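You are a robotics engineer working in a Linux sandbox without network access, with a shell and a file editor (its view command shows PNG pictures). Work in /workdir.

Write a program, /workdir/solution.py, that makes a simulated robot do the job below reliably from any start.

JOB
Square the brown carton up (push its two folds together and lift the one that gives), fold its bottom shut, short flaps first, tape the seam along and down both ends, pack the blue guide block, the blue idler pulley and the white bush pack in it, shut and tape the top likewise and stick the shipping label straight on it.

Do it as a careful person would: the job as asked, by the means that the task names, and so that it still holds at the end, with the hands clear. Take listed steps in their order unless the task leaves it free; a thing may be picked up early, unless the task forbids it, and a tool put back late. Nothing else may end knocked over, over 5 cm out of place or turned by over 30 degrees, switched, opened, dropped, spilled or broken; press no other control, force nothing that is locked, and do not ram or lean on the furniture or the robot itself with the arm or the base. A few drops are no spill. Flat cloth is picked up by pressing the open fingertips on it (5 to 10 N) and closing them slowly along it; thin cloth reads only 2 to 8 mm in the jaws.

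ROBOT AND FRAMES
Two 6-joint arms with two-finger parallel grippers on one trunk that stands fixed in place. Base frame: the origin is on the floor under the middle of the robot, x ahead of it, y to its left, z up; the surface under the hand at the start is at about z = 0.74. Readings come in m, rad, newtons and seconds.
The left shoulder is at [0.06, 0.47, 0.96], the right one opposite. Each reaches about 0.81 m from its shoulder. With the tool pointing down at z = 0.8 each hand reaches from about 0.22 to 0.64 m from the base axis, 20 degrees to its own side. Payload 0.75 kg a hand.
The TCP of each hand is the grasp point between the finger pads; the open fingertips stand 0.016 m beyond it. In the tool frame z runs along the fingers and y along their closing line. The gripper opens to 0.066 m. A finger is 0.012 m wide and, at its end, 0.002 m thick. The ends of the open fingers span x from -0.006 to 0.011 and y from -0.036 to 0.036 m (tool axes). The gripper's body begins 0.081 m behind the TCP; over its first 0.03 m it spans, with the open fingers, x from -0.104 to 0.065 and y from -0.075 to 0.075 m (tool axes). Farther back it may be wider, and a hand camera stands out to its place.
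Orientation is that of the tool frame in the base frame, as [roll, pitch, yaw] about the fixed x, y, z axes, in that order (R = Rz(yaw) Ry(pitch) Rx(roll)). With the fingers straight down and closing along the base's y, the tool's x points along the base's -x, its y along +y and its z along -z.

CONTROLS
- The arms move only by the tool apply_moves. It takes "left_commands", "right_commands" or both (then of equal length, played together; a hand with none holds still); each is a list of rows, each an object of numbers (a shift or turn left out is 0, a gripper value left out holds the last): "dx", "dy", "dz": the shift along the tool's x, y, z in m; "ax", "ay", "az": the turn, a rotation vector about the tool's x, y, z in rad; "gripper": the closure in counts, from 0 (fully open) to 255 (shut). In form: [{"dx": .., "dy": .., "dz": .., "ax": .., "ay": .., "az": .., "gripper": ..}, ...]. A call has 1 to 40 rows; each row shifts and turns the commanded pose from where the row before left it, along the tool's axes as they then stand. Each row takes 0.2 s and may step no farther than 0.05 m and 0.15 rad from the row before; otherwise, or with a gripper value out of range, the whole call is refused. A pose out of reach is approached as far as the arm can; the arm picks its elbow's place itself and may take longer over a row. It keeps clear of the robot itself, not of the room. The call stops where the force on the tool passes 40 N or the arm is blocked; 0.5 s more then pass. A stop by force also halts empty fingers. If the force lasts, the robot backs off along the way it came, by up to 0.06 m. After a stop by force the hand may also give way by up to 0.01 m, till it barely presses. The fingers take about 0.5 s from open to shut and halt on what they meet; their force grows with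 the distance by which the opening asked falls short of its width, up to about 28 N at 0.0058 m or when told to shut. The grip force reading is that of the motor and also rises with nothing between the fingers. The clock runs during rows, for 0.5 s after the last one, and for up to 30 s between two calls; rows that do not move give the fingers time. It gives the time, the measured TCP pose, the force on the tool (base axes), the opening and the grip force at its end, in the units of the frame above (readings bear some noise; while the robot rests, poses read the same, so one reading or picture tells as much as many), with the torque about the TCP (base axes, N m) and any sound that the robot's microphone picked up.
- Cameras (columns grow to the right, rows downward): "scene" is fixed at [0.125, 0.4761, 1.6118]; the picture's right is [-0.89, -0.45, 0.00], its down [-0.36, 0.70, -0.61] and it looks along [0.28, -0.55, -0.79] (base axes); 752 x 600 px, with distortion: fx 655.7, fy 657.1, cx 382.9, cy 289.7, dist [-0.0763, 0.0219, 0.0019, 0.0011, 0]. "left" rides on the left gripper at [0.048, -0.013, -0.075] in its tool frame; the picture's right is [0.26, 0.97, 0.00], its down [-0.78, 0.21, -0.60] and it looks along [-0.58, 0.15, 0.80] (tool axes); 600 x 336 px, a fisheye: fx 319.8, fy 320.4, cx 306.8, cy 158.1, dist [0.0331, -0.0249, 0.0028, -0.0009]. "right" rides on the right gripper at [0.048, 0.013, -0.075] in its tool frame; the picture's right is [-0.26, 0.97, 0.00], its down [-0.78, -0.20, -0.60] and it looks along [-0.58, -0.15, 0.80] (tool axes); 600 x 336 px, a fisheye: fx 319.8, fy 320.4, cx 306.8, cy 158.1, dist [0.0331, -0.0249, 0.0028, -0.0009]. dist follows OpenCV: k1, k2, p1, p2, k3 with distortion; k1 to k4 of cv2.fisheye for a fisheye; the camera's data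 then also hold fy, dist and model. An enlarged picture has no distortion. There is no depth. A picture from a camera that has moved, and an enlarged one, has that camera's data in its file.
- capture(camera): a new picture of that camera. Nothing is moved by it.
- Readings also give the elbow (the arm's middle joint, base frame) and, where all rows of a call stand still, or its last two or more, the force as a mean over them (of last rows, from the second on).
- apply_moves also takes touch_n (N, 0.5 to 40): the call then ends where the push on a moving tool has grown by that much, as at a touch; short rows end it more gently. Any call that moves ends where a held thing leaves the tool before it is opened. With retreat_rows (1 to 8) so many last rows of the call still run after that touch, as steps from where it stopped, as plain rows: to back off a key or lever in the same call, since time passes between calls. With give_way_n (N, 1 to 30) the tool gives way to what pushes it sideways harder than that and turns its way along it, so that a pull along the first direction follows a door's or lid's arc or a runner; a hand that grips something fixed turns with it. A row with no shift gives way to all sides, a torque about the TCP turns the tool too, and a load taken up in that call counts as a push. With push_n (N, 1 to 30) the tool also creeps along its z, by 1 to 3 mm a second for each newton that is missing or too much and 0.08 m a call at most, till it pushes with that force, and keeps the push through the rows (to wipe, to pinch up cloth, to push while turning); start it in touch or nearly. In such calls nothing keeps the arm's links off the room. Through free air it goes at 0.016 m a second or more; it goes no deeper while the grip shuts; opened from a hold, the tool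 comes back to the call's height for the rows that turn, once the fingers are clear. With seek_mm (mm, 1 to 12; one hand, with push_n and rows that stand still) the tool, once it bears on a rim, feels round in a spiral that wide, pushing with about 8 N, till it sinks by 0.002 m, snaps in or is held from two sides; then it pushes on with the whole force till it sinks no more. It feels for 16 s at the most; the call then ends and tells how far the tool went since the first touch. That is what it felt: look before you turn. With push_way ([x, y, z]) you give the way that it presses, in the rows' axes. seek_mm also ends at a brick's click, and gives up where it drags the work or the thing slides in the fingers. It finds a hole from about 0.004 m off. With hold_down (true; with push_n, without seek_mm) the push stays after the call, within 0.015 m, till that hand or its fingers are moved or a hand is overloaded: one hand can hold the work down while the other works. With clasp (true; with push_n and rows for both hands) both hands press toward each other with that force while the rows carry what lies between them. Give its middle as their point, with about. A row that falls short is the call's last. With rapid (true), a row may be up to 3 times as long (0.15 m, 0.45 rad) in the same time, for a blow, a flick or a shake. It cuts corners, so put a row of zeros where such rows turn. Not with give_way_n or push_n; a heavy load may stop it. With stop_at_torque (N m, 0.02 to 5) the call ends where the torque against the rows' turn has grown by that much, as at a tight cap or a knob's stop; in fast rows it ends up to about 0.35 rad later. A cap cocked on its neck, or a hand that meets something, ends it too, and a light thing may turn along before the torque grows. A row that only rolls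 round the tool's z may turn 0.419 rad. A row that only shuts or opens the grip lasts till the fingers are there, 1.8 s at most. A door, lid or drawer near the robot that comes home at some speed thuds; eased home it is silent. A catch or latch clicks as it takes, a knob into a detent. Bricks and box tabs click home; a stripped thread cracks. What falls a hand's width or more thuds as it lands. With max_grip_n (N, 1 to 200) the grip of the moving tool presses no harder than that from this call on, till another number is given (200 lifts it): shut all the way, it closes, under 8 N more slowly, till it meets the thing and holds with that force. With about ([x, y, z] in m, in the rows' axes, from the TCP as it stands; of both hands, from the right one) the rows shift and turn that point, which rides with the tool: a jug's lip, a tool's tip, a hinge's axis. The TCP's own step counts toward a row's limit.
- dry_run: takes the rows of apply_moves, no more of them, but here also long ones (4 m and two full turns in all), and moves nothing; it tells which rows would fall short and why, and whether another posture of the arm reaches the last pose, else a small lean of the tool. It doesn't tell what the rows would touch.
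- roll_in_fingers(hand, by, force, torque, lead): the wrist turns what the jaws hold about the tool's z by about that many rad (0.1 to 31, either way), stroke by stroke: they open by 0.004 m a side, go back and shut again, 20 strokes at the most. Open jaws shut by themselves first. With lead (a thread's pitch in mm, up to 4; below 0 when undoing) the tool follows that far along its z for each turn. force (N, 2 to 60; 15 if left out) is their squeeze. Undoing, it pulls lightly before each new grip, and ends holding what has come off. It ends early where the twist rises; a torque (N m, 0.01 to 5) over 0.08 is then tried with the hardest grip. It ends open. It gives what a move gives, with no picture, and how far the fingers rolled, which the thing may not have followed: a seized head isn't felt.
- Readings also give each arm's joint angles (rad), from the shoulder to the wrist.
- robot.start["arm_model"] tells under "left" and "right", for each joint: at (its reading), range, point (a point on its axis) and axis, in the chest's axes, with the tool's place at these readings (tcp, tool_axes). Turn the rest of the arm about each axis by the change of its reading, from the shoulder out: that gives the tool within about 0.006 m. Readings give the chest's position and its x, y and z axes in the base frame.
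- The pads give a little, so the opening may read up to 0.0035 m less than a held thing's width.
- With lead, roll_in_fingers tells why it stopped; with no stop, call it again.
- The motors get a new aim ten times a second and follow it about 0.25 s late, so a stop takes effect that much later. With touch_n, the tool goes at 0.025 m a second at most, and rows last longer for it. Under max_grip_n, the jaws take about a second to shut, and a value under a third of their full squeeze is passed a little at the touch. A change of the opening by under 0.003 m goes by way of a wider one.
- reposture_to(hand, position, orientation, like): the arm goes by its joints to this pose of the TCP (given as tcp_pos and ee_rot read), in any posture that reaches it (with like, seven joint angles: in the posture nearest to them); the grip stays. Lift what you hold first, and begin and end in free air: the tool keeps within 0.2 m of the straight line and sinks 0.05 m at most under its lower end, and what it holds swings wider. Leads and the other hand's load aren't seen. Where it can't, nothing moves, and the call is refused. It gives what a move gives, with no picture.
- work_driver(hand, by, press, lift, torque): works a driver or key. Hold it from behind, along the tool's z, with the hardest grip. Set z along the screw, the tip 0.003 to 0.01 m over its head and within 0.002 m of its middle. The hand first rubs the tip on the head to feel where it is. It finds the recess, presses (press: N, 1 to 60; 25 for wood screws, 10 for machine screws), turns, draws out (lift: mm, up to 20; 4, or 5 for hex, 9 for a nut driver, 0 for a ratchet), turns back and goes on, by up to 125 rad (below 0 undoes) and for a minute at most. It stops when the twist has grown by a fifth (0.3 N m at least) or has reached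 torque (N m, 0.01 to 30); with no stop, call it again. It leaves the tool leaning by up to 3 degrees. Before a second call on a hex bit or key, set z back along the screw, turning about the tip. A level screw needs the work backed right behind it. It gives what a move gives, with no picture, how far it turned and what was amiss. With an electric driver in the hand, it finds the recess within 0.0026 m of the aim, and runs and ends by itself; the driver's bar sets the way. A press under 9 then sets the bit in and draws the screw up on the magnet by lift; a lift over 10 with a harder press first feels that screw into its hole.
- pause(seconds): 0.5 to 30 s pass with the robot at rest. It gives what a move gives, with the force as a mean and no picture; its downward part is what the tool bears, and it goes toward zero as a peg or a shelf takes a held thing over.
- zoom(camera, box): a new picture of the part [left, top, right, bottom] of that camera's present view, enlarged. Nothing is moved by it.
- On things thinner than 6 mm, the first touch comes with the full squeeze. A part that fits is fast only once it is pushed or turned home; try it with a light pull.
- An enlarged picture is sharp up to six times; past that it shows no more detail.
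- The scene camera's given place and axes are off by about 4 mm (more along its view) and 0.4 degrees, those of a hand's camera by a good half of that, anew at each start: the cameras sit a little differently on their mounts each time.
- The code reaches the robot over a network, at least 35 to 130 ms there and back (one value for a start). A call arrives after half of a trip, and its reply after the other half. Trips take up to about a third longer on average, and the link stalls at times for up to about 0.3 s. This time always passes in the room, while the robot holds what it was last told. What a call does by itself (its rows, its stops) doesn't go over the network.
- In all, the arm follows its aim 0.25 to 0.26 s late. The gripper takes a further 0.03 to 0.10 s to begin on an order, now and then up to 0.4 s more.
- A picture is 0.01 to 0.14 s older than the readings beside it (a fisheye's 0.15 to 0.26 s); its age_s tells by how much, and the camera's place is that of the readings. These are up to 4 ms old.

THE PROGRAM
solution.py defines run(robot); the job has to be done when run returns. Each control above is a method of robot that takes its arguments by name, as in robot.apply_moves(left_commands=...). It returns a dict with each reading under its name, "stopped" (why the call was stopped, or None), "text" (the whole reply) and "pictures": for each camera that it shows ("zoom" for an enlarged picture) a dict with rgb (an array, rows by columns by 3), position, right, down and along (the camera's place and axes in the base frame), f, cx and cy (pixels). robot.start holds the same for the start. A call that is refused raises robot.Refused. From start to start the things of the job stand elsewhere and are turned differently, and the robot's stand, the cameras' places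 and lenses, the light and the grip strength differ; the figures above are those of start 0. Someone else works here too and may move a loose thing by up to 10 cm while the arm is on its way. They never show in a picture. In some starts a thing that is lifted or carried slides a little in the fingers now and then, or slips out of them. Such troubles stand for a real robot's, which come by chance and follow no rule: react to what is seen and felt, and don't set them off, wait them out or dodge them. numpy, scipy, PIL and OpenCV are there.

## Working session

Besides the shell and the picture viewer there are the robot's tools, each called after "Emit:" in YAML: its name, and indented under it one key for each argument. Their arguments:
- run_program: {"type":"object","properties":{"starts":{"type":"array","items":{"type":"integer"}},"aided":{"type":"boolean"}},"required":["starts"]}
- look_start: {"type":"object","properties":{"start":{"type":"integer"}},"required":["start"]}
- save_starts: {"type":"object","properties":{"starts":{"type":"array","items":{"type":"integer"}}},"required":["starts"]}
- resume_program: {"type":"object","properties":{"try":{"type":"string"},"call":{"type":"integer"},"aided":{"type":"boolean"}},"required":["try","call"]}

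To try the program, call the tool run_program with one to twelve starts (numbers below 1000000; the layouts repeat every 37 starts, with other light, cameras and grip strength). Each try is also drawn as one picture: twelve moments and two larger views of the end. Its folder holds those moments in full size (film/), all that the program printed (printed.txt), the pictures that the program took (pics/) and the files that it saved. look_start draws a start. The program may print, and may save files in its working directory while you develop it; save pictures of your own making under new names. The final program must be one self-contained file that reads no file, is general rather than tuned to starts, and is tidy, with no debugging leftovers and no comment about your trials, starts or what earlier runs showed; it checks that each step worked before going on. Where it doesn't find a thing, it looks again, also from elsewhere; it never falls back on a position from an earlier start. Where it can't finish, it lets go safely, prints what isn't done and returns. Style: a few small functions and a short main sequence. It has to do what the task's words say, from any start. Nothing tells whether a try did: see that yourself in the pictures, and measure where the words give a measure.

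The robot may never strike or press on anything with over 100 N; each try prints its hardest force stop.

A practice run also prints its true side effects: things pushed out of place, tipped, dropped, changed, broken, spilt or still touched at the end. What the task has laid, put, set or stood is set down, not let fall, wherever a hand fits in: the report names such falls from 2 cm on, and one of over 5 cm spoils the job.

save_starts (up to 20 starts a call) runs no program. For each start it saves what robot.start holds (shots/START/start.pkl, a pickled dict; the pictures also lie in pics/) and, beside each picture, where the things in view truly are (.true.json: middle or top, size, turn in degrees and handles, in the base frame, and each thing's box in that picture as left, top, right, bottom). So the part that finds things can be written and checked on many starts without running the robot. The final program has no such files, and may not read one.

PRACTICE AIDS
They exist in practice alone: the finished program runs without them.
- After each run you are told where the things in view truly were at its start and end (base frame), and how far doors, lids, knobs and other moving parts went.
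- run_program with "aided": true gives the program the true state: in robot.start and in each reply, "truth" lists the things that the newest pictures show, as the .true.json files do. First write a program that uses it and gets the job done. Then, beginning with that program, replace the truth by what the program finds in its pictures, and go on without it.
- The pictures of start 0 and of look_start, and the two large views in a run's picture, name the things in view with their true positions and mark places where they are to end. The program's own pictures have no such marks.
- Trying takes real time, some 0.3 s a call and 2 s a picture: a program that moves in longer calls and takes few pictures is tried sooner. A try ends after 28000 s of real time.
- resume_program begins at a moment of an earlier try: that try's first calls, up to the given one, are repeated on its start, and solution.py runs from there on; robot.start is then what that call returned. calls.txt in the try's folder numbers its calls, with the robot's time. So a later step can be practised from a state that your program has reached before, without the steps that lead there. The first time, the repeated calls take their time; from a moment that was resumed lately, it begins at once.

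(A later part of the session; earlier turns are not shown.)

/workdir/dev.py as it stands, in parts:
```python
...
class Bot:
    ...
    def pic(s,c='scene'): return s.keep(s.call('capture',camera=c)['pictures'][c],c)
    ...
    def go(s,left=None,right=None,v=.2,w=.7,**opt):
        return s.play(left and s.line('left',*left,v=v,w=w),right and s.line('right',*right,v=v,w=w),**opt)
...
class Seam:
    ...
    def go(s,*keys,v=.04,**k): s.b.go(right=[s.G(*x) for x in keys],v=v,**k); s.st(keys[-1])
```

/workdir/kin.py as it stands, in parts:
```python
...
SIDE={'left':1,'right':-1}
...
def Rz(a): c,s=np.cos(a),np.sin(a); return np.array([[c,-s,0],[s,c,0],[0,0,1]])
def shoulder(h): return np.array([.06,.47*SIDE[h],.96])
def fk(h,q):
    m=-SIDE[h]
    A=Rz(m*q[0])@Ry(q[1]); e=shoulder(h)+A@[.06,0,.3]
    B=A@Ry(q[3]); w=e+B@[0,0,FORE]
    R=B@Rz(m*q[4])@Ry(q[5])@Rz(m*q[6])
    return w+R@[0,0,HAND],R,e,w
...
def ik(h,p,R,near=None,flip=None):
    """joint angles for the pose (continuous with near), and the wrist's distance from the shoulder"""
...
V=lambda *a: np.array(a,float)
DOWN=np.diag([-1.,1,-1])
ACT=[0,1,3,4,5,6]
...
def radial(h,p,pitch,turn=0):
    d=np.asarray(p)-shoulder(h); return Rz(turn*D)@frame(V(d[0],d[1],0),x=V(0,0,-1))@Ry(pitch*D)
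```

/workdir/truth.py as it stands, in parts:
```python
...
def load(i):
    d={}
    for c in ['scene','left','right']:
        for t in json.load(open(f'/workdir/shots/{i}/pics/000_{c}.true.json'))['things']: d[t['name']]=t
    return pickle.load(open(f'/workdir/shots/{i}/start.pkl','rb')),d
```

```bash
cd /workdir && cat > tmp/sag.py <<'E'
import sys; sys.path.insert(0,'/workdir')
from dev import *
seen=set(); rows=[]
for f in sorted(glob.glob('runs/*/state.pkl')):
    st=pickle.load(open(f,'rb'))
    for n in sorted(st):
        if n-1 not in st or 'meas' not in st[n]: continue
        for h in SIDE:
            p,R,q,F,t,o=st[n]['meas'][h]; ap,aR,g=st[n]['hands'][h]
            key=(h,tuple(ap.round(5)),tuple(aR.round(4).ravel()))
            if key in seen or np.allclose(ap,p): continue
            seen.add(key)
            qc=ik(h,ap,aR,q)[0]; q0=st[n-1]['meas'][h][2]
            rows.append((f[5:8],n,h,q,q-qc,q-q0,F,np.linalg.norm(fk(h,q)[0]-p),p,o))
print(len(rows),'fk err',np.percentile([r[7] for r in rows],[50,99]))
free=[r for r in rows if np.linalg.norm(r[6])<9 and r[8][2]>.97 and not(.012<r[9]<.025)]
print(len(free))
for r in free[::2]: print(r[0],r[1],r[2][0],r[3][ACT].round(1),(r[4][ACT]*1000).round().astype(int),np.sign(r[5][ACT]).astype(int),r[6].round())
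E
python3 tmp/sag.py
```

```text
490 fk err [0.001 0.001]
114
006 2 l [-0.  -0.4  2.1  0.   1.4 -0. ] [-3  4 -9  5  2 -5] [0 0 0 0 0 0] [ 3. -0.  1.]
007 2 l [-0.9 -0.4  2.2  0.   1.4 -0.9] [-6 -4  1 14  9 -5] [-1  0 -1  1  0 -1] [-2. -2. -1.]
022 69 l [ 0.7  0.4  1.5  1.1  0.8 -1.5] [ -4 -10   2 -31   6  23] [ 1  1 -1  1 -1 -1] [-3.  3.  0.]
022 78 l [ 0.7  0.2  1.4  0.7  1.1 -1.1] [-2 27 -5 -8  7  7] [ 1 -1 -1 -1 -1  1] [ 1.  0. -2.]
023 80 l [ 0.8  0.5  1.1  0.4  1.2 -1. ] [ -1  -1 -26 -21  22   8] [ 1  1 -1 -1  1  1] [0. 1. 1.]
023 81 r [ 0.4  0.   1.9  0.5  1.  -1.3] [-28 -15   3  -5  16  -5] [ 1  1 -1 -1 -1  1] [-4. -6.  3.]
023 82 r [ 0.3 -0.1  2.   0.5  1.1 -1.4] [ -6   8 -16   1  13   1] [-1 -1  1  1  1 -1] [ 4.  2. -1.]
023 84 r [ 0.4 -0.   1.9  0.5  1.  -1.3] [-6  5  1  8 12 -1] [-1 -1 -1 -1  1  1] [ 1.  0. -1.]
023 90 r [ 0.5 -0.   1.7  0.5  1.2 -1.1] [-4  5 12  6  0 -3] [-1 -1 -1 -1  1  1] [ 0.  0. -1.]
024 93 r [ 0.6  0.8  0.3  0.   2.  -0.8] [  -6  115 -514   23  374   -1] [ 1  1 -1 -1  1  1] [-3. -2. -1.]
024 95 r [0.7 0.4 0.8 0.  2.  0.7] [  -9   47 -345   16  283   -7] [-1  1 -1  0  1  1] [-3. -3. -3.]
024 97 r [ 0.5  0.7  0.2  0.6  2.1 -0.4] [   9 -407   43  -51 -271 1754] [-1  1 -1  1  1 -1] [-2. -1. -1.]
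024 98 r [ 0.5  0.7  0.3  0.6  2.1 -0.4] [ -62 -473   66  -66 -201 1707] [ 1 -1  1 -1 -1 -1] [-2. -1. -1.]
024 101 r [ 0.5  0.7  0.2  0.6  2.1 -0.4] [  744   885 -1719   586   772  -167] [ 0  1 -1  1  1  1] [0. 1. 1.]
024 105 r [ 0.3  0.9  0.3  1.   1.6 -0.8] [ -542    10    94  -128  -824 -2305] [-1  1 -1 -1  1  1] [-4. -0. -0.]
026 94 r [ 0.8  0.2  1.5  0.   1.4 -2. ] [ -4 -17   1   0  -1  35] [-1 -1  1  0 -1 -1] [-4. -2.  6.]
026 97 l [ 0.6  0.8  0.7  0.7  1.5 -1.3] [  -1  -51  219  -16 -118 -111] [ 1  1 -1  1  1 -1] [-5.  3. -2.]
026 98 r [ 0.5 -0.2  2.3  0.9  0.6 -1.3] [ -6  -9 -12  -2   9  -2] [ 1  1  1  1 -1 -1] [1. 1. 1.]
027 97 r [ 0.6 -0.3  2.1  0.4  0.8 -0.6] [ 2  2 -6 -5  6 -3] [-1 -1  1  1 -1  1] [2. 2. 1.]
027 98 r [ 0.6 -0.2  2.2  0.5  0.6 -0.8] [ -4 -10 -14  -8  10   1] [ 1  1  1  1 -1 -1] [0. 0. 1.]
028 83 l [ 0.9  0.8  0.6  0.4  1.3 -0.8] [  0  20 -37 -14  21   7] [ 1  1 -1 -1  1  1] [-4.  5.  0.]
029 101 r [ 1.   0.2  1.5 -0.   1.4 -0.5] [ 3 -6 -8 -5  0 -1] [ 1  1 -1 -1  1  1] [-0.  1.  5.]
029 103 r [ 0.7  0.2  1.4  0.   1.6 -2.3] [-3  5  8  2 -5  4] [ 1  0 -1  1  1 -1] [ 0. -0. -1.]
029 105 r [ 0.3 -0.3  2.1  0.6  1.  -1.1] [-3  5 -7  5  7 -6] [-1 -1  1  1 -1  1] [2. 1. 1.]
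029 106 r [ 0.4 -0.3  2.2  0.7  0.8 -1.2] [ -8 -18  -6   6  13  -4] [ 1  1  1  1 -1 -1] [ 0. -1.  2.]
029 107 r [ 0.5 -0.2  2.1  0.6  0.7 -1. ] [ -9 -13  13   8   2  -8] [ 1  1 -1 -1 -1  1] [-3. -4. -0.]
030 103 l [ 0.7  0.8  1.   1.1  0.9 -1.7] [ -3  12 -37 -13  15  29] [ 1 -1  1  1 -1 -1] [ 5. -3.  7.]
031 107 r [ 0.7  0.1  1.5  0.   1.6 -2.3] [ 1 20 -1  5 -2  6] [-1 -1 -1  0  1 -1] [-0.  1. -2.]
031 111 r [ 0.9  0.2  1.5  0.   1.4 -0.6] [ -1 -12  -5   2   4  -5] [ 1  1 -1 -1 -1  1] [ 0. -0.  5.]
031 113 r [ 0.8  0.1  1.4  0.   1.6 -2.1] [  5   2  24   3 -14   9] [ 1 -1 -1  0  1 -1] [ 1.  0. -1.]
031 115 r [ 0.4 -0.4  2.1  0.6  1.  -1. ] [ -3   2  -5   7  13 -12] [-1 -1  1  1 -1  1] [2. 1. 0.]
031 116 r [ 0.5 -0.3  2.2  0.7  0.8 -1.1] [  2 -18  -2  -1  10   3] [ 1  1  1  1 -1 -1] [ 0. -0.  1.]
032 102 r [ 0.8  0.1  1.7  0.   1.3 -1.6] [  1  -1 -13   2   6  32] [-1 -1  1  1 -1 -1] [0. 3. 5.]
032 105 l [ 1.4  0.6  1.2 -0.6  0.8  0.9] [  3   9   1 -15  10   0] [ 1  1 -1 -1 -1  1] [-1.  4. -0.]
032 107 l [ 1.3  0.5  1.4 -0.3  0.4  0.8] [  9  22 -23 -35  20 -10] [-1 -1  1  1 -1 -1] [ 1. -6.  4.]
032 111 l [ 1.   0.2  2.   1.9  0.5 -1.1] [  1  26 -12  -3 -13  -7] [-1 -1  1 -1  1  1] [ 2. -3. -1.]
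032 115 l [ 0.9  0.5  1.2  0.4  0.8 -0.6] [  2  12  -4 -17  11   4] [ 1  0 -1 -1 -1  1] [-1.  2. -1.]
033 105 l [ 0.8  0.5  1.3  0.6  0.8 -0.9] [  0  -3 -12 -29  15  15] [ 1  1 -1  1 -1  1] [-0.  1.  1.]
033 108 l [ 0.9  0.5  1.3  0.5  0.7 -0.8] [-46  -1 -18 -26   7   8] [ 1  1  1 -1 -1  1] [4. 5. 3.]
033 111 r [ 0.8  0.2  1.4 -0.   1.5  0. ] [ 2 24 -4 -4  0  3] [ 1 -1 -1  1  1  0] [ 1.  1. -2.]
033 115 r [ 0.7 -0.3  2.1  0.1  0.8 -0.1] [ -4 -15  15   3   4  -7] [-1  1 -1 -1  1  1] [-2. -2. -1.]
033 121 l [ 0.9  0.5  1.2  0.5  0.8 -0.7] [ -4  26  15 -12  -3  -3] [ 1 -1 -1 -1  1  1] [ 0. -1. -1.]
034 105 l [ 1.1  0.   2.1  1.2 -0.3 -1. ] [ -8  16  -5  -5   4 -13] [ 1 -1  1  1 -1  1] [ 2. -2. -1.]
034 110 r [ 0.8 -0.3  2.2 -0.   0.8  0. ] [ 1 -9 -8 -3  2  3] [ 1 -1  1 -1 -1 -1] [0. 0. 2.]
034 113 r [ 0.8 -0.1  2.  -0.   0.7  0. ] [  2 -13  18  -3   6   4] [ 0  1 -1  1 -1  0] [-5. -4. -0.]
034 120 l [ 1.4  0.3  1.9  1.4 -0.9 -1.8] [  3  32 -20  -4  -7 -13] [ 1 -1  1  1  1  1] [ 0. -4. -2.]
035 111 l [ 1.4  0.3  1.9  1.4 -0.9 -1.8] [ -6  38 -27 -11   3 -12] [ 1 -1  1  1  1  1] [ 0. -3. -2.]
035 114 l [ 1.4  0.5  1.6  1.7 -0.6 -1.4] [ 10  -4   9   5  -5 -28] [-1  1 -1 -1  1 -1] [-1.  3.  0.]
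035 119 l [ 1.2  0.1  2.   0.7 -0.2  0.3] [-5  6  7 -1 14 66] [-1 -1 -1  1  1 -1] [-0.  0. -2.]
035 121 l [ 1.2  0.1  1.9  0.2 -0.   0.6] [  72 -409  359  805 -424 -210] [-1  1 -1 -1  1  1] [-2.  2. -1.]
036 115 r [ 0.7 -0.2  2.1  0.1  0.8 -0.1] [ -1 -18  15   5  -1  -9] [-1  1 -1  1  1 -1] [-2. -1. -2.]
036 118 r [ 0.7 -0.1  2.   0.1  0.7 -0.1] [ -3 -23   1   6   4  -9] [ 1  1 -1  1 -1  0] [-3. -3.  7.]
036 124 l [ 0.9  0.7  0.8  0.2  1.  -0.3] [  6  36   0 -15   6   0] [-1  1 -1 -1  1  1] [ 1. -1. -2.]
037 131 r [-0.2  0.4  1.3  1.1  1.2  1.8] [-13  14  89  52 -38 -88] [ 1  1 -1  1  1  1] [-4.  2. -1.]
037 134 r [-0.   0.5  1.5  1.2  1.1  2.1] [ -3  60  40  57 -21 -73] [ 1 -1  1  1 -1 -1] [ 5. -0. -1.]
037 138 r [0.  0.4 1.5 1.2 1.1 2.2] [ -7  45  72  64 -32 -82] [ 0 -1 -1 -1  1  1] [ 0.  0. -2.]
037 140 r [ 0.5 -0.1  1.8  0.5  0.5  2.5] [-10  22  63  76 -66 -64] [ 1 -1  1 -1 -1  1] [3. 1. 0.]
```

```bash
cd /workdir && cat > solution.py <<'E'
import sys; sys.path.insert(0,'/workdir')
from dev import *
def run(robot):
    b=Bot(robot)
    b.go(left=[((.26,.62,1.03),Rz(.64)@DOWN)],right=[((.24,-.68,1.03),Rz(-.86)@DOWN)])
    b.pic(); b.pic('right')
    rng=np.random.default_rng(int(b.Rr.q[0]*1e6)%1000)
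    for i in range(6):
        k={}
        for n,s in SIDE.items():
            a=rng.uniform(-.4,.3)*s; r=rng.uniform(.35,.66); p=shoulder(n)+V(r*np.cos(a),r*np.sin(a),rng.uniform(.05,.1))
            k[n]=[(p,radial(n,p,85-(r-.35)*130,rng.uniform(-25,25))@Rz(rng.uniform(-1,1)))]
        b.go(**k)
E
```

```text
(no output)
```

Emit:
run_program:
  starts: [0,1,2,3,4,5,6,7,8,9,10,11]
  aided: true

```text
start 0: the program ran to its end; ended at 21 s after 9 calls; force stops 0; side effects: none; picture: runs/048_start0/film.png
truly, at the start (base frame, m): brown carton middle [0.42, -0.065, 0.742], turned -90.0 degrees; blue guide block middle [0.428, 0.128, 0.754], turned 54.0 degrees; brown carton inside top [0.375, -0.065, 0.828], turned -90.0 degrees; blue idler pulley middle [0.288, 0.258, 0.753], turned -99.0 degrees; white bush pack middle [0.464, 0.295, 0.755], turned 99.0 degrees; shipping label middle [0.535, 0.17, 0.815], turned -90.0 degrees; brown carton front bottom flap middle [0.326, -0.065, 0.742], turned to 0.0 degrees (shut 90.0, open 0.0); brown carton left bottom flap middle [0.33, -0.03, 0.749], turned to 0.0 degrees (shut 90.0, open 0.0); brown carton back bottom flap middle [0.326, -0.235, 0.752], turned to 0.0 degrees (shut 90.0, open 0.0); label feeder middle [0.561, 0.17, 0.777], turned -90.0 degrees; brown carton left wall middle [0.42, -0.03, 0.749], turned to 2.0 degrees (shut 90.0, open 0.0); brown carton back wall middle [0.42, -0.235, 0.752], turned to 178.0 degrees (shut 90.0, open 0.0); brown carton front top flap middle [0.514, -0.065, 0.742], turned to 0.0 degrees (shut 90.0, open 0.0); brown carton left top flap middle [0.51, -0.03, 0.749], turned to 0.0 degrees (shut 90.0, open 0.0); brown carton back top flap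 middle [0.514, -0.235, 0.752], turned to 0.0 degrees (shut 90.0, open 0.0); red tape gun middle [0.434, -0.486, 0.769], turned 10.0 degrees
truly, at the end (base frame, m): brown carton middle [0.42, -0.065, 0.742], turned -90.0 degrees; blue guide block middle [0.428, 0.128, 0.754], turned 54.0 degrees; brown carton inside top [0.375, -0.065, 0.828], turned -90.0 degrees; blue idler pulley middle [0.288, 0.258, 0.753], turned -99.0 degrees; white bush pack middle [0.464, 0.295, 0.755], turned 99.0 degrees; shipping label middle [0.535, 0.17, 0.815], turned -90.0 degrees; brown carton back top flap middle [0.514, -0.235, 0.752], turned to 0.0 degrees (shut 90.0, open 0.0); red tape gun middle [0.434, -0.486, 0.769], turned 10.0 degrees; brown carton back wall middle [0.42, -0.235, 0.752], turned to 178.0 degrees (shut 90.0, open 0.0); brown carton back bottom flap middle [0.326, -0.235, 0.752], turned to 0.0 degrees (shut 90.0, open 0.0); leaflet middle [0.829, -0.17, 0.873], turned -90.0 degrees; brown carton front top flap middle [0.514, -0.065, 0.742], turned to 0.0 degrees (shut 90.0, open 0.0); brown carton left top flap middle [0.51, -0.03, 0.749], turned to 0.0 degrees (shut 90.0, open 0.0); brown carton left wall middle [0.42, -0.03, 0.749], turned to 2.0 degrees (shut 90.0, open 0.0)
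truly, parts that move: brown carton front bottom flap turns from 90 (shut) to 0 (open) degrees: 0 at the start, 0 to 0 on the way, 0 at the end; brown carton left bottom flap turns from 90 (shut) to 0 (open) degrees: 0 at the start, 0 to 0 on the way, 0 at the end; brown carton back bottom flap turns from 90 (shut) to 0 (open) degrees: 0 at the start, 0 to 0 on the way, 0 at the end; brown carton left wall turns from 90 (shut) to 0 (open) degrees: 2 at the start, 2 to 2 on the way, 2 at the end; brown carton back wall turns from 90 (shut) to 0 (open) degrees: 178 at the start, 178 to 178 on the way, 178 at the end; brown carton front top flap turns from 90 (shut) to 0 (open) degrees: 0 at the start, 0 to 0 on the way, 0 at the end; brown carton left top flap turns from 90 (shut) to 0 (open) degrees: 0 at the start, 0 to 0 on the way, 0 at the end; brown carton back top flap turns from 90 (shut) to 0 (open) degrees: 0 at the start, 0 to 0 on the way, 0 at the end

start 1: the program ran to its end; ended at 20 s after 9 calls; force stops 0; side effects: none; picture: runs/048_start1/film.png
truly, at the start (base frame, m): brown carton middle [0.45, -0.155, 0.742], turned -90.0 degrees; blue guide block middle [0.378, 0.03, 0.754], turned -68.0 degrees; brown carton inside top [0.406, -0.155, 0.828], turned -90.0 degrees; blue idler pulley middle [0.316, 0.17, 0.753], turned -32.0 degrees; white bush pack middle [0.354, 0.281, 0.755], turned -55.0 degrees; shipping label middle [0.543, 0.147, 0.815], turned -96.0 degrees; brown carton left bottom flap middle [0.36, -0.12, 0.749], turned to 0.0 degrees (shut 90.0, open 0.0); brown carton front bottom flap middle [0.356, -0.156, 0.742], turned to 0.0 degrees (shut 90.0, open 0.0); brown carton left wall middle [0.45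, -0.12, 0.749], turned to 2.0 degrees (shut 90.0, open 0.0); label feeder middle [0.569, 0.145, 0.777], turned -96.0 degrees; brown carton back bottom flap middle [0.357, -0.325, 0.752], turned to 0.0 degrees (shut 90.0, open 0.0); brown carton back wall middle [0.451, -0.325, 0.752], turned to 178.0 degrees (shut 90.0, open 0.0); brown carton right bottom flap middle [0.361, -0.361, 0.745], turned to -0.0 degrees (shut 90.0, open 0.0); brown carton left top flap middle [0.54, -0.119, 0.749], turned to 0.0 degrees (shut 90.0, open 0.0); brown carton front top flap middle [0.544, -0.155, 0.742], turned to 0.0 degrees (shut 90.0, open 0.0); brown carton right wall middle [0.451, -0.36, 0.745], turned to 2.0 degrees (shut 90.0, open 0.0)
truly, at the end (base frame, m): brown carton middle [0.45, -0.155, 0.742], turned -90.0 degrees; blue guide block middle [0.378, 0.03, 0.754], turned -68.0 degrees; brown carton inside top [0.406, -0.155, 0.828], turned -90.0 degrees; blue idler pulley middle [0.316, 0.17, 0.753], turned -32.0 degrees; white bush pack middle [0.354, 0.281, 0.755], turned -55.0 degrees; shipping label middle [0.543, 0.147, 0.815], turned -96.0 degrees; brown carton back top flap middle [0.545, -0.324, 0.752], turned to 0.0 degrees (shut 90.0, open 0.0); brown carton back wall middle [0.451, -0.325, 0.752], turned to 178.0 degrees (shut 90.0, open 0.0); brown carton right wall middle [0.451, -0.36, 0.745], turned to 2.0 degrees (shut 90.0, open 0.0); red tape gun middle [0.495, -0.507, 0.769], turned 3.0 degrees; brown carton back bottom flap middle [0.357, -0.325, 0.752], turned to 0.0 degrees (shut 90.0, open 0.0); brown carton right bottom flap middle [0.361, -0.361, 0.745], turned to -0.0 degrees (shut 90.0, open 0.0); leaflet middle [0.803, -0.306, 0.873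], turned -100.0 degrees; brown carton front top flap middle [0.544, -0.155, 0.742], turned to 0.0 degrees (shut 90.0, open 0.0); brown carton left top flap middle [0.54, -0.119, 0.749], turned to 0.0 degrees (shut 90.0, open 0.0); brown carton left wall middle [0.45, -0.12, 0.749], turned to 2.0 degrees (shut 90.0, open 0.0)
truly, parts that move: brown carton left bottom flap turns from 90 (shut) to 0 (open) degrees: 0 at the start, 0 to 0 on the way, 0 at the end; brown carton front bottom flap turns from 90 (shut) to 0 (open) degrees: 0 at the start, 0 to 0 on the way, 0 at the end; brown carton left wall turns from 90 (shut) to 0 (open) degrees: 2 at the start, 2 to 2 on the way, 2 at the end; brown carton back bottom flap turns from 90 (shut) to 0 (open) degrees: 0 at the start, 0 to 0 on the way, 0 at the end; brown carton back wall turns from 90 (shut) to 0 (open) degrees: 178 at the start, 178 to 178 on the way, 178 at the end; brown carton right bottom flap turns from 90 (shut) to 0 (open) degrees: -0 at the start, -0 to -0 on the way, -0 at the end; brown carton left top flap turns from 90 (shut) to 0 (open) degrees: 0 at the start, 0 to 0 on the way, 0 at the end; brown carton front top flap turns from 90 (shut) to 0 (open) degrees: 0 at the start, 0 to 0 on the way, 0 at the end

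start 2: the program ran to its end; ended at 20 s after 9 calls; force stops 0; side effects: none; picture: runs/048_start2/film.png
truly, at the start (base frame, m): brown carton middle [0.467, -0.154, 0.742], turned -82.0 degrees; blue guide block middle [0.414, 0.124, 0.754], turned -44.0 degrees; brown carton inside top [0.423, -0.161, 0.828], turned -82.0 degrees; blue idler pulley middle [0.547, 0.26, 0.753], turned 0.0 degrees; white bush pack middle [0.551, 0.092, 0.755], turned 87.0 degrees; shipping label middle [0.646, 0.09, 0.815], turned -75.0 degrees; brown carton front bottom flap middle [0.374, -0.168, 0.742], turned to 0.0 degrees (shut 90.0, open 0.0); brown carton left bottom flap middle [0.373, -0.133, 0.749], turned to 0.0 degrees (shut 90.0, open 0.0); brown carton back bottom flap middle [0.399, -0.336, 0.752], turned to 0.0 degrees (shut 90.0, open 0.0); brown carton left wall middle [0.462, -0.12, 0.749], turned to 2.0 degrees (shut 90.0, open 0.0); brown carton back wall middle [0.492, -0.322, 0.752], turned to 178.0 degrees (shut 90.0, open 0.0); brown carton left top flap middle [0.551, -0.107, 0.749], turned to 0.0 degrees (shut 90.0, open 0.0); brown carton front top flap middle [0.56, -0.141, 0.742], turned to 0.0 degrees (shut 90.0, open 0.0); brown carton back top flap middle [0.585, -0.309, 0.752], turned to 0.0 degrees (shut 90.0, open 0.0); label feeder middle [0.671, 0.097, 0.777], turned -75.0 degrees
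truly, at the end (base frame, m): brown carton middle [0.467, -0.154, 0.742], turned -82.0 degrees; blue guide block middle [0.414, 0.124, 0.754], turned -44.0 degrees; brown carton inside top [0.423, -0.161, 0.828], turned -82.0 degrees; blue idler pulley middle [0.547, 0.26, 0.753], turned 0.0 degrees; white bush pack middle [0.551, 0.092, 0.755], turned 87.0 degrees; shipping label middle [0.646, 0.09, 0.815], turned -75.0 degrees; brown carton back wall middle [0.492, -0.322, 0.752], turned to 178.0 degrees (shut 90.0, open 0.0); brown carton back top flap middle [0.585, -0.309, 0.752], turned to 0.0 degrees (shut 90.0, open 0.0); brown carton back bottom flap middle [0.399, -0.336, 0.752], turned to 0.0 degrees (shut 90.0, open 0.0); brown carton front top flap middle [0.56, -0.141, 0.742], turned to 0.0 degrees (shut 90.0, open 0.0); red tape gun middle [0.63, -0.543, 0.769], turned 5.0 degrees; brown carton left wall middle [0.462, -0.12, 0.749], turned to 2.0 degrees (shut 90.0, open 0.0); brown carton left top flap middle [0.551, -0.107, 0.749], turned to 0.0 degrees (shut 90.0, open 0.0); brown carton front bottom flap middle [0.374, -0.168, 0.742], turned to 0.0 degrees (shut 90.0, open 0.0); brown carton left bottom flap middle [0.373, -0.133, 0.749], turned to 0.0 degrees (shut 90.0, open 0.0)
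truly, parts that move: brown carton front bottom flap turns from 90 (shut) to 0 (open) degrees: 0 at the start, 0 to 0 on the way, 0 at the end; brown carton left bottom flap turns from 90 (shut) to 0 (open) degrees: 0 at the start, 0 to 0 on the way, 0 at the end; brown carton back bottom flap turns from 90 (shut) to 0 (open) degrees: 0 at the start, 0 to 0 on the way, 0 at the end; brown carton left wall turns from 90 (shut) to 0 (open) degrees: 2 at the start, 2 to 2 on the way, 2 at the end; brown carton back wall turns from 90 (shut) to 0 (open) degrees: 178 at the start, 178 to 178 on the way, 178 at the end; brown carton left top flap turns from 90 (shut) to 0 (open) degrees: 0 at the start, 0 to 0 on the way, 0 at the end; brown carton front top flap turns from 90 (shut) to 0 (open) degrees: 0 at the start, 0 to 0 on the way, 0 at the end; brown carton back top flap turns from 90 (shut) to 0 (open) degrees: 0 at the start, 0 to 0 on the way, 0 at the end

start 3: the program ran to its end; ended at 21 s after 9 calls; force stops 0; side effects: none; picture: runs/048_start3/film.png
truly, at the start (base frame, m): brown carton middle [0.49, -0.172, 0.742], turned -75.0 degrees; blue guide block middle [0.449, 0.083, 0.754], turned -141.0 degrees; brown carton inside top [0.447, -0.184, 0.828], turned -75.0 degrees; blue idler pulley middle [0.318, 0.234, 0.753], turned 58.0 degrees; white bush pack middle [0.319, 0.038, 0.755], turned -160.0 degrees; shipping label middle [0.576, 0.068, 0.815], turned -78.0 degrees; brown carton front bottom flap middle [0.399, -0.196, 0.742], turned to 0.0 degrees (shut 90.0, open 0.0); brown carton left bottom flap middle [0.394, -0.161, 0.749], turned to 0.0 degrees (shut 90.0, open 0.0); brown carton back bottom flap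 middle [0.442, -0.36, 0.752], turned to 0.0 degrees (shut 90.0, open 0.0); brown carton left wall middle [0.481, -0.138, 0.749], turned to 2.0 degrees (shut 90.0, open 0.0); brown carton right bottom flap middle [0.455, -0.393, 0.745], turned to -0.0 degrees (shut 90.0, open 0.0); label feeder middle [0.601, 0.074, 0.777], turned -78.0 degrees; brown carton back wall middle [0.533, -0.336, 0.752], turned to 178.0 degrees (shut 90.0, open 0.0); brown carton right wall middle [0.542, -0.371, 0.745], turned to 2.0 degrees (shut 90.0, open 0.0); brown carton left top flap middle [0.568, -0.115, 0.749], turned to 0.0 degrees (shut 90.0, open 0.0); brown carton front top flap middle [0.581, -0.148, 0.742], turned to 0.0 degrees (shut 90.0, open 0.0)
truly, at the end (base frame, m): brown carton middle [0.49, -0.172, 0.742], turned -75.0 degrees; blue guide block middle [0.449, 0.083, 0.754], turned -141.0 degrees; brown carton inside top [0.447, -0.184, 0.828], turned -75.0 degrees; blue idler pulley middle [0.318, 0.234, 0.753], turned 58.0 degrees; white bush pack middle [0.319, 0.038, 0.755], turned -160.0 degrees; shipping label middle [0.576, 0.068, 0.815], turned -78.0 degrees; brown carton back wall middle [0.533, -0.336, 0.752], turned to 178.0 degrees (shut 90.0, open 0.0); brown carton right wall middle [0.542, -0.371, 0.745], turned to 2.0 degrees (shut 90.0, open 0.0); brown carton back bottom flap middle [0.442, -0.36, 0.752], turned to 0.0 degrees (shut 90.0, open 0.0); brown carton back top flap middle [0.624, -0.312, 0.752], turned to 0.0 degrees (shut 90.0, open 0.0); brown carton right bottom flap middle [0.455, -0.393, 0.745], turned to -0.0 degrees (shut 90.0, open 0.0); leaflet middle [0.8, -0.381, 0.873], turned -93.0 degrees; brown carton front bottom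 flap middle [0.399, -0.196, 0.742], turned to 0.0 degrees (shut 90.0, open 0.0); brown carton left wall middle [0.481, -0.138, 0.749], turned to 2.0 degrees (shut 90.0, open 0.0); brown carton front top flap middle [0.581, -0.148, 0.742], turned to 0.0 degrees (shut 90.0, open 0.0); brown carton left bottom flap middle [0.394, -0.161, 0.749], turned to 0.0 degrees (shut 90.0, open 0.0)
truly, parts that move: brown carton front bottom flap turns from 90 (shut) to 0 (open) degrees: 0 at the start, 0 to 0 on the way, 0 at the end; brown carton left bottom flap turns from 90 (shut) to 0 (open) degrees: 0 at the start, 0 to 0 on the way, 0 at the end; brown carton back bottom flap turns from 90 (shut) to 0 (open) degrees: 0 at the start, 0 to 0 on the way, 0 at the end; brown carton left wall turns from 90 (shut) to 0 (open) degrees: 2 at the start, 2 to 2 on the way, 2 at the end; brown carton right bottom flap turns from 90 (shut) to 0 (open) degrees: -0 at the start, -0 to -0 on the way, -0 at the end; brown carton back wall turns from 90 (shut) to 0 (open) degrees: 178 at the start, 178 to 178 on the way, 178 at the end; brown carton right wall turns from 90 (shut) to 0 (open) degrees: 2 at the start, 2 to 2 on the way, 2 at the end; brown carton left top flap turns from 90 (shut) to 0 (open) degrees: 0 at the start, 0 to 0 on the way, 0 at the end

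start 4: the program ran to its end; ended at 21 s after 9 calls; force stops 0; side effects: none; picture: runs/048_start4/film.png
truly, at the start (base frame, m): brown carton middle [0.36, -0.084, 0.742], turned -58.0 degrees; blue guide block middle [0.453, 0.202, 0.754], turned -91.0 degrees; brown carton inside top [0.322, -0.108, 0.828], turned -58.0 degrees; blue idler pulley middle [0.298, 0.298, 0.753], turned 28.0 degrees; white bush pack middle [0.432, 0.282, 0.755], turned 14.0 degrees; shipping label middle [0.589, 0.118, 0.815], turned -125.0 degrees; brown carton left bottom flap middle [0.265, -0.101, 0.749], turned to 0.0 degrees (shut 90.0, open 0.0); brown carton left top flap middle [0.418, -0.007, 0.749], turned to 0.0 degrees (shut 90.0, open 0.0); brown carton left wall middle [0.341, -0.054, 0.749], turned to 2.0 degrees (shut 90.0, open 0.0); brown carton front bottom flap middle [0.28, -0.133, 0.742], turned to 0.0 degrees (shut 90.0, open 0.0); label feeder middle [0.61, 0.103, 0.777], turned -125.0 degrees; brown carton front top flap middle [0.44, -0.035, 0.742], turned to 0.0 degrees (shut 90.0, open 0.0); brown carton back bottom flap middle [0.369, -0.278, 0.752], turned to 0.0 degrees (shut 90.0, open 0.0); brown carton back wall middle [0.449, -0.229, 0.752], turned to 178.0 degrees (shut 90.0, open 0.0); brown carton back top flap middle [0.529, -0.179, 0.752], turned to 0.0 degrees (shut 90.0, open 0.0)
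truly, at the end (base frame, m): brown carton middle [0.36, -0.084, 0.742], turned -58.0 degrees; blue guide block middle [0.453, 0.202, 0.754], turned -91.0 degrees; brown carton inside top [0.322, -0.108, 0.828], turned -58.0 degrees; blue idler pulley middle [0.298, 0.298, 0.753], turned 28.0 degrees; white bush pack middle [0.432, 0.282, 0.755], turned 14.0 degrees; shipping label middle [0.589, 0.118, 0.815], turned -125.0 degrees; red tape gun middle [0.549, -0.475, 0.769], turned 7.0 degrees; brown carton back wall middle [0.449, -0.229, 0.752], turned to 178.0 degrees (shut 90.0, open 0.0); brown carton back top flap middle [0.529, -0.179, 0.752], turned to 0.0 degrees (shut 90.0, open 0.0); brown carton right bottom flap middle [0.391, -0.306, 0.745], turned to -0.0 degrees (shut 90.0, open 0.0); brown carton back bottom flap middle [0.369, -0.278, 0.752], turned to 0.0 degrees (shut 90.0, open 0.0); brown carton front top flap middle [0.44, -0.035, 0.742], turned to 0.0 degrees (shut 90.0, open 0.0); brown carton front bottom flap middle [0.28, -0.133, 0.742], turned to 0.0 degrees (shut 90.0, open 0.0); brown carton left wall middle [0.341, -0.054, 0.749], turned to 2.0 degrees (shut 90.0, open 0.0)
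truly, parts that move: brown carton left bottom flap turns from 90 (shut) to 0 (open) degrees: 0 at the start, 0 to 0 on the way, 0 at the end; brown carton left top flap turns from 90 (shut) to 0 (open) degrees: 0 at the start, 0 to 0 on the way, 0 at the end; brown carton left wall turns from 90 (shut) to 0 (open) degrees: 2 at the start, 2 to 2 on the way, 2 at the end; brown carton front bottom flap turns from 90 (shut) to 0 (open) degrees: 0 at the start, 0 to 0 on the way, 0 at the end; brown carton front top flap turns from 90 (shut) to 0 (open) degrees: 0 at the start, 0 to 0 on the way, 0 at the end; brown carton back bottom flap turns from 90 (shut) to 0 (open) degrees: 0 at the start, 0 to 0 on the way, 0 at the end; brown carton back wall turns from 90 (shut) to 0 (open) degrees: 178 at the start, 178 to 178 on the way, 178 at the end; brown carton back top flap turns from 90 (shut) to 0 (open) degrees: 0 at the start, 0 to 0 on the way, 0 at the end

start 5: the program ran to its end; ended at 21 s after 9 calls; force stops 0; side effects: none; picture: runs/048_start5/film.png
truly, at the start (base frame, m): brown carton middle [0.41, -0.029, 0.742], turned -76.0 degrees; blue guide block middle [0.357, 0.188, 0.754], turned 62.0 degrees; brown carton inside top [0.367, -0.04, 0.828], turned -76.0 degrees; blue idler pulley middle [0.416, 0.351, 0.753], turned 60.0 degrees; white bush pack middle [0.319, 0.318, 0.755], turned 113.0 degrees; shipping label middle [0.529, 0.192, 0.815], turned -82.0 degrees; label feeder middle [0.555, 0.196, 0.777], turned -82.0 degrees; brown carton left bottom flap middle [0.314, -0.016, 0.749], turned to 0.0 degrees (shut 90.0, open 0.0); brown carton left wall middle [0.401, 0.005, 0.749], turned to 2.0 degrees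 (shut 90.0, open 0.0); brown carton front bottom flap middle [0.319, -0.051, 0.742], turned to 0.0 degrees (shut 90.0, open 0.0); brown carton left top flap middle [0.489, 0.027, 0.749], turned to 0.0 degrees (shut 90.0, open 0.0); brown carton front top flap middle [0.501, -0.006, 0.742], turned to 0.0 degrees (shut 90.0, open 0.0); brown carton back bottom flap middle [0.36, -0.216, 0.752], turned to 0.0 degrees (shut 90.0, open 0.0); brown carton back wall middle [0.451, -0.194, 0.752], turned to 178.0 degrees (shut 90.0, open 0.0); brown carton right bottom flap middle [0.372, -0.249, 0.745], turned to -0.0 degrees (shut 90.0, open 0.0); brown carton right wall middle [0.46, -0.228, 0.745], turned to 2.0 degrees (shut 90.0, open 0.0)
truly, at the end (base frame, m): brown carton middle [0.41, -0.029, 0.742], turned -76.0 degrees; blue guide block middle [0.357, 0.188, 0.754], turned 62.0 degrees; brown carton inside top [0.367, -0.04, 0.828], turned -76.0 degrees; blue idler pulley middle [0.416, 0.351, 0.753], turned 60.0 degrees; white bush pack middle [0.319, 0.318, 0.755], turned 113.0 degrees; shipping label middle [0.529, 0.192, 0.815], turned -82.0 degrees; red tape gun middle [0.46, -0.422, 0.769], turned 6.0 degrees; brown carton right wall middle [0.46, -0.228, 0.745], turned to 2.0 degrees (shut 90.0, open 0.0); brown carton right top flap middle [0.547, -0.206, 0.745], turned to -0.0 degrees (shut 90.0, open 0.0); brown carton back wall middle [0.451, -0.194, 0.752], turned to 178.0 degrees (shut 90.0, open 0.0); brown carton back top flap middle [0.542, -0.171, 0.752], turned to 0.0 degrees (shut 90.0, open 0.0); brown carton right bottom flap middle [0.372, -0.249, 0.745], turned to -0.0 degrees (shut 90.0, open 0.0); brown carton back bottom flap middle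 [0.36, -0.216, 0.752], turned to 0.0 degrees (shut 90.0, open 0.0); leaflet middle [0.817, -0.155, 0.873], turned -99.0 degrees; label feeder middle [0.555, 0.196, 0.777], turned -82.0 degrees; brown carton front top flap middle [0.501, -0.006, 0.742], turned to 0.0 degrees (shut 90.0, open 0.0)
truly, parts that move: brown carton left bottom flap turns from 90 (shut) to 0 (open) degrees: 0 at the start, 0 to 0 on the way, 0 at the end; brown carton left wall turns from 90 (shut) to 0 (open) degrees: 2 at the start, 2 to 2 on the way, 2 at the end; brown carton front bottom flap turns from 90 (shut) to 0 (open) degrees: 0 at the start, 0 to 0 on the way, 0 at the end; brown carton left top flap turns from 90 (shut) to 0 (open) degrees: 0 at the start, 0 to 0 on the way, 0 at the end; brown carton front top flap turns from 90 (shut) to 0 (open) degrees: 0 at the start, 0 to 0 on the way, 0 at the end; brown carton back bottom flap turns from 90 (shut) to 0 (open) degrees: 0 at the start, 0 to 0 on the way, 0 at the end; brown carton back wall turns from 90 (shut) to 0 (open) degrees: 178 at the start, 178 to 178 on the way, 178 at the end; brown carton right bottom flap turns from 90 (shut) to 0 (open) degrees: -0 at the start, -0 to -0 on the way, -0 at the end

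start 6: the program ran to its end; ended at 20 s after 9 calls; force stops 0; side effects: none; picture: runs/048_start6/film.png
truly, at the start (base frame, m): brown carton middle [0.47, -0.165, 0.742], turned -90.0 degrees; blue guide block middle [0.43, 0.058, 0.754], turned 64.0 degrees; brown carton inside top [0.425, -0.165, 0.828], turned -90.0 degrees; blue idler pulley middle [0.343, 0.202, 0.753], turned 3.0 degrees; white bush pack middle [0.459, 0.184, 0.755], turned -126.0 degrees; shipping label middle [0.585, 0.07, 0.815], turned -90.0 degrees; brown carton left bottom flap middle [0.38, -0.13, 0.749], turned to 0.0 degrees (shut 90.0, open 0.0); brown carton front bottom flap middle [0.376, -0.165, 0.742], turned to 0.0 degrees (shut 90.0, open 0.0); brown carton left wall middle [0.47, -0.13, 0.749], turned to 2.0 degrees (shut 90.0, open 0.0); brown carton back bottom flap middle [0.376, -0.335, 0.752], turned to 0.0 degrees (shut 90.0, open 0.0); label feeder middle [0.611, 0.07, 0.777], turned -90.0 degrees; brown carton right bottom flap middle [0.38, -0.37, 0.745], turned to -0.0 degrees (shut 90.0, open 0.0); brown carton back wall middle [0.47, -0.335, 0.752], turned to 178.0 degrees (shut 90.0, open 0.0); brown carton left top flap middle [0.56, -0.13, 0.749], turned to 0.0 degrees (shut 90.0, open 0.0); brown carton front top flap middle [0.564, -0.165, 0.742], turned to 0.0 degrees (shut 90.0, open 0.0); brown carton right wall middle [0.47, -0.37, 0.745], turned to 2.0 degrees (shut 90.0, open 0.0)
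truly, at the end (base frame, m): brown carton middle [0.47, -0.165, 0.742], turned -90.0 degrees; blue guide block middle [0.43, 0.058, 0.754], turned 64.0 degrees; brown carton inside top [0.425, -0.165, 0.828], turned -90.0 degrees; blue idler pulley middle [0.343, 0.202, 0.753], turned 3.0 degrees; white bush pack middle [0.459, 0.184, 0.755], turned -126.0 degrees; shipping label middle [0.585, 0.07, 0.815], turned -90.0 degrees; brown carton back top flap middle [0.564, -0.335, 0.752], turned to 0.0 degrees (shut 90.0, open 0.0); brown carton back wall middle [0.47, -0.335, 0.752], turned to 178.0 degrees (shut 90.0, open 0.0); brown carton right top flap middle [0.56, -0.37, 0.745], turned to -0.0 degrees (shut 90.0, open 0.0); brown carton right wall middle [0.47, -0.37, 0.745], turned to 2.0 degrees (shut 90.0, open 0.0); brown carton back bottom flap middle [0.376, -0.335, 0.752], turned to 0.0 degrees (shut 90.0, open 0.0); brown carton right bottom flap middle [0.38, -0.37, 0.745], turned to -0.0 degrees (shut 90.0, open 0.0); brown carton front top flap middle [0.564, -0.165, 0.742], turned to 0.0 degrees (shut 90.0, open 0.0); brown carton left top flap middle [0.56, -0.13, 0.749], turned to 0.0 degrees (shut 90.0, open 0.0); brown carton left wall middle [0.47, -0.13, 0.749], turned to 2.0 degrees (shut 90.0, open 0.0); red tape gun middle [0.484, -0.586, 0.769], turned 10.0 degrees
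truly, parts that move: brown carton left bottom flap turns from 90 (shut) to 0 (open) degrees: 0 at the start, 0 to 0 on the way, 0 at the end; brown carton front bottom flap turns from 90 (shut) to 0 (open) degrees: 0 at the start, 0 to 0 on the way, 0 at the end; brown carton left wall turns from 90 (shut) to 0 (open) degrees: 2 at the start, 2 to 2 on the way, 2 at the end; brown carton back bottom flap turns from 90 (shut) to 0 (open) degrees: 0 at the start, 0 to 0 on the way, 0 at the end; brown carton right bottom flap turns from 90 (shut) to 0 (open) degrees: -0 at the start, -0 to -0 on the way, -0 at the end; brown carton back wall turns from 90 (shut) to 0 (open) degrees: 178 at the start, 178 to 178 on the way, 178 at the end; brown carton left top flap turns from 90 (shut) to 0 (open) degrees: 0 at the start, 0 to 0 on the way, 0 at the end; brown carton front top flap turns from 90 (shut) to 0 (open) degrees: 0 at the start, 0 to 0 on the way, 0 at the end

start 7: the program ran to its end; ended at 20 s after 9 calls; force stops 0; side effects: none; picture: runs/048_start7/film.png
truly, at the start (base frame, m): brown carton middle [0.512, -0.151, 0.742], turned -94.0 degrees; blue guide block middle [0.336, 0.079, 0.754], turned 101.0 degrees; brown carton inside top [0.468, -0.148, 0.828], turned -94.0 degrees; blue idler pulley middle [0.432, 0.199, 0.753], turned 135.0 degrees; white bush pack middle [0.479, 0.063, 0.755], turned 103.0 degrees; shipping label middle [0.585, 0.12, 0.815], turned -90.0 degrees; brown carton front bottom flap middle [0.419, -0.145, 0.742], turned to 0.0 degrees (shut 90.0, open 0.0); brown carton left bottom flap middle [0.425, -0.11, 0.749], turned to 0.0 degrees (shut 90.0, open 0.0); brown carton back bottom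 flap middle [0.408, -0.314, 0.752], turned to 0.0 degrees (shut 90.0, open 0.0); brown carton left wall middle [0.514, -0.116, 0.749], turned to 2.0 degrees (shut 90.0, open 0.0); brown carton back wall middle [0.501, -0.32, 0.752], turned to 178.0 degrees (shut 90.0, open 0.0); brown carton left top flap middle [0.604, -0.121, 0.749], turned to 0.0 degrees (shut 90.0, open 0.0); brown carton front top flap middle [0.606, -0.157, 0.742], turned to 0.0 degrees (shut 90.0, open 0.0); brown carton back top flap middle [0.595, -0.326, 0.752], turned to 0.0 degrees (shut 90.0, open 0.0); label feeder middle [0.611, 0.12, 0.777], turned -90.0 degrees; red tape gun middle [0.484, -0.536, 0.769], turned 10.0 degrees
truly, at the end (base frame, m): brown carton middle [0.512, -0.151, 0.742], turned -94.0 degrees; blue guide block middle [0.336, 0.079, 0.754], turned 101.0 degrees; brown carton inside top [0.468, -0.148, 0.828], turned -94.0 degrees; blue idler pulley middle [0.432, 0.199, 0.753], turned 135.0 degrees; white bush pack middle [0.479, 0.063, 0.755], turned 103.0 degrees; shipping label middle [0.585, 0.12, 0.815], turned -90.0 degrees; brown carton back wall middle [0.501, -0.32, 0.752], turned to 178.0 degrees (shut 90.0, open 0.0); brown carton back top flap middle [0.595, -0.326, 0.752], turned to 0.0 degrees (shut 90.0, open 0.0); brown carton back bottom flap middle [0.408, -0.314, 0.752], turned to 0.0 degrees (shut 90.0, open 0.0); red tape gun middle [0.484, -0.536, 0.769], turned 10.0 degrees; brown carton front top flap middle [0.606, -0.157, 0.742], turned to 0.0 degrees (shut 90.0, open 0.0); brown carton left wall middle [0.514, -0.116, 0.749], turned to 2.0 degrees (shut 90.0, open 0.0); brown carton left top flap middle [0.604, -0.121, 0.749], turned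 to 0.0 degrees (shut 90.0, open 0.0); brown carton front bottom flap middle [0.419, -0.145, 0.742], turned to 0.0 degrees (shut 90.0, open 0.0); brown carton left bottom flap middle [0.425, -0.11, 0.749], turned to 0.0 degrees (shut 90.0, open 0.0); leaflet middle [0.879, -0.22, 0.873], turned -90.0 degrees
truly, parts that move: brown carton front bottom flap turns from 90 (shut) to 0 (open) degrees: 0 at the start, 0 to 0 on the way, 0 at the end; brown carton left bottom flap turns from 90 (shut) to 0 (open) degrees: 0 at the start, 0 to 0 on the way, 0 at the end; brown carton back bottom flap turns from 90 (shut) to 0 (open) degrees: 0 at the start, 0 to 0 on the way, 0 at the end; brown carton left wall turns from 90 (shut) to 0 (open) degrees: 2 at the start, 2 to 2 on the way, 2 at the end; brown carton back wall turns from 90 (shut) to 0 (open) degrees: 178 at the start, 178 to 178 on the way, 178 at the end; brown carton left top flap turns from 90 (shut) to 0 (open) degrees: 0 at the start, 0 to 0 on the way, 0 at the end; brown carton front top flap turns from 90 (shut) to 0 (open) degrees: 0 at the start, 0 to 0 on the way, 0 at the end; brown carton back top flap turns from 90 (shut) to 0 (open) degrees: 0 at the start, 0 to 0 on the way, 0 at the end

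start 8: the program ran to its end; ended at 21 s after 9 calls; force stops 0; side effects: none; picture: runs/048_start8/film.png
truly, at the start (base frame, m): brown carton middle [0.463, -0.121, 0.742], turned -95.0 degrees; blue guide block middle [0.334, 0.073, 0.754], turned -71.0 degrees; brown carton inside top [0.419, -0.117, 0.828], turned -95.0 degrees; blue idler pulley middle [0.316, 0.175, 0.753], turned -105.0 degrees; white bush pack middle [0.403, 0.222, 0.755], turned 66.0 degrees; shipping label middle [0.527, 0.203, 0.815], turned -95.0 degrees; label feeder middle [0.552, 0.201, 0.777], turned -95.0 degrees; brown carton left bottom flap middle [0.377, -0.079, 0.749], turned to 0.0 degrees (shut 90.0, open 0.0); brown carton front bottom flap middle [0.37, -0.113, 0.742], turned to 0.0 degrees (shut 90.0, open 0.0); brown carton left wall middle [0.466, -0.086, 0.749], turned to 2.0 degrees (shut 90.0, open 0.0); brown carton back bottom flap middle [0.355, -0.282, 0.752], turned to 0.0 degrees (shut 90.0, open 0.0); brown carton right bottom flap middle [0.356, -0.318, 0.745], turned to -0.0 degrees (shut 90.0, open 0.0); brown carton back wall middle [0.449, -0.29, 0.752], turned to 178.0 degrees (shut 90.0, open 0.0); brown carton left top flap middle [0.556, -0.094, 0.749], turned to 0.0 degrees (shut 90.0, open 0.0); brown carton front top flap middle [0.557, -0.129, 0.742], turned to 0.0 degrees (shut 90.0, open 0.0); brown carton right wall middle [0.446, -0.326, 0.745], turned to 2.0 degrees (shut 90.0, open 0.0)
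truly, at the end (base frame, m): brown carton middle [0.463, -0.121, 0.742], turned -95.0 degrees; blue guide block middle [0.334, 0.073, 0.754], turned -71.0 degrees; brown carton inside top [0.419, -0.117, 0.828], turned -95.0 degrees; blue idler pulley middle [0.316, 0.175, 0.753], turned -105.0 degrees; white bush pack middle [0.403, 0.222, 0.755], turned 66.0 degrees; shipping label middle [0.527, 0.203, 0.815], turned -95.0 degrees; brown carton back top flap middle [0.542, -0.298, 0.752], turned to 0.0 degrees (shut 90.0, open 0.0); brown carton right top flap middle [0.535, -0.333, 0.745], turned to -0.0 degrees (shut 90.0, open 0.0); brown carton back wall middle [0.449, -0.29, 0.752], turned to 178.0 degrees (shut 90.0, open 0.0); brown carton right wall middle [0.446, -0.326, 0.745], turned to 2.0 degrees (shut 90.0, open 0.0); brown carton back bottom flap middle [0.355, -0.282, 0.752], turned to 0.0 degrees (shut 90.0, open 0.0); brown carton right bottom flap middle [0.356, -0.318, 0.745], turned to -0.0 degrees (shut 90.0, open 0.0); red tape gun middle [0.49, -0.57, 0.769], turned 20.0 degrees; brown carton front top flap middle [0.557, -0.129, 0.742], turned to 0.0 degrees (shut 90.0, open 0.0); brown carton left top flap middle [0.556, -0.094, 0.749], turned to 0.0 degrees (shut 90.0, open 0.0); brown carton left wall middle [0.466, -0.086, 0.749], turned to 2.0 degrees (shut 90.0, open 0.0)
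truly, parts that move: brown carton left bottom flap turns from 90 (shut) to 0 (open) degrees: 0 at the start, 0 to 0 on the way, 0 at the end; brown carton front bottom flap turns from 90 (shut) to 0 (open) degrees: 0 at the start, 0 to 0 on the way, 0 at the end; brown carton left wall turns from 90 (shut) to 0 (open) degrees: 2 at the start, 2 to 2 on the way, 2 at the end; brown carton back bottom flap turns from 90 (shut) to 0 (open) degrees: 0 at the start, 0 to 0 on the way, 0 at the end; brown carton right bottom flap turns from 90 (shut) to 0 (open) degrees: -0 at the start, -0 to -0 on the way, -0 at the end; brown carton back wall turns from 90 (shut) to 0 (open) degrees: 178 at the start, 178 to 178 on the way, 178 at the end; brown carton left top flap turns from 90 (shut) to 0 (open) degrees: 0 at the start, 0 to 0 on the way, 0 at the end; brown carton front top flap turns from 90 (shut) to 0 (open) degrees: 0 at the start, 0 to 0 on the way, 0 at the end

start 9: the program ran to its end; ended at 20 s after 9 calls; force stops 0; side effects: none; picture: runs/048_start9/film.png
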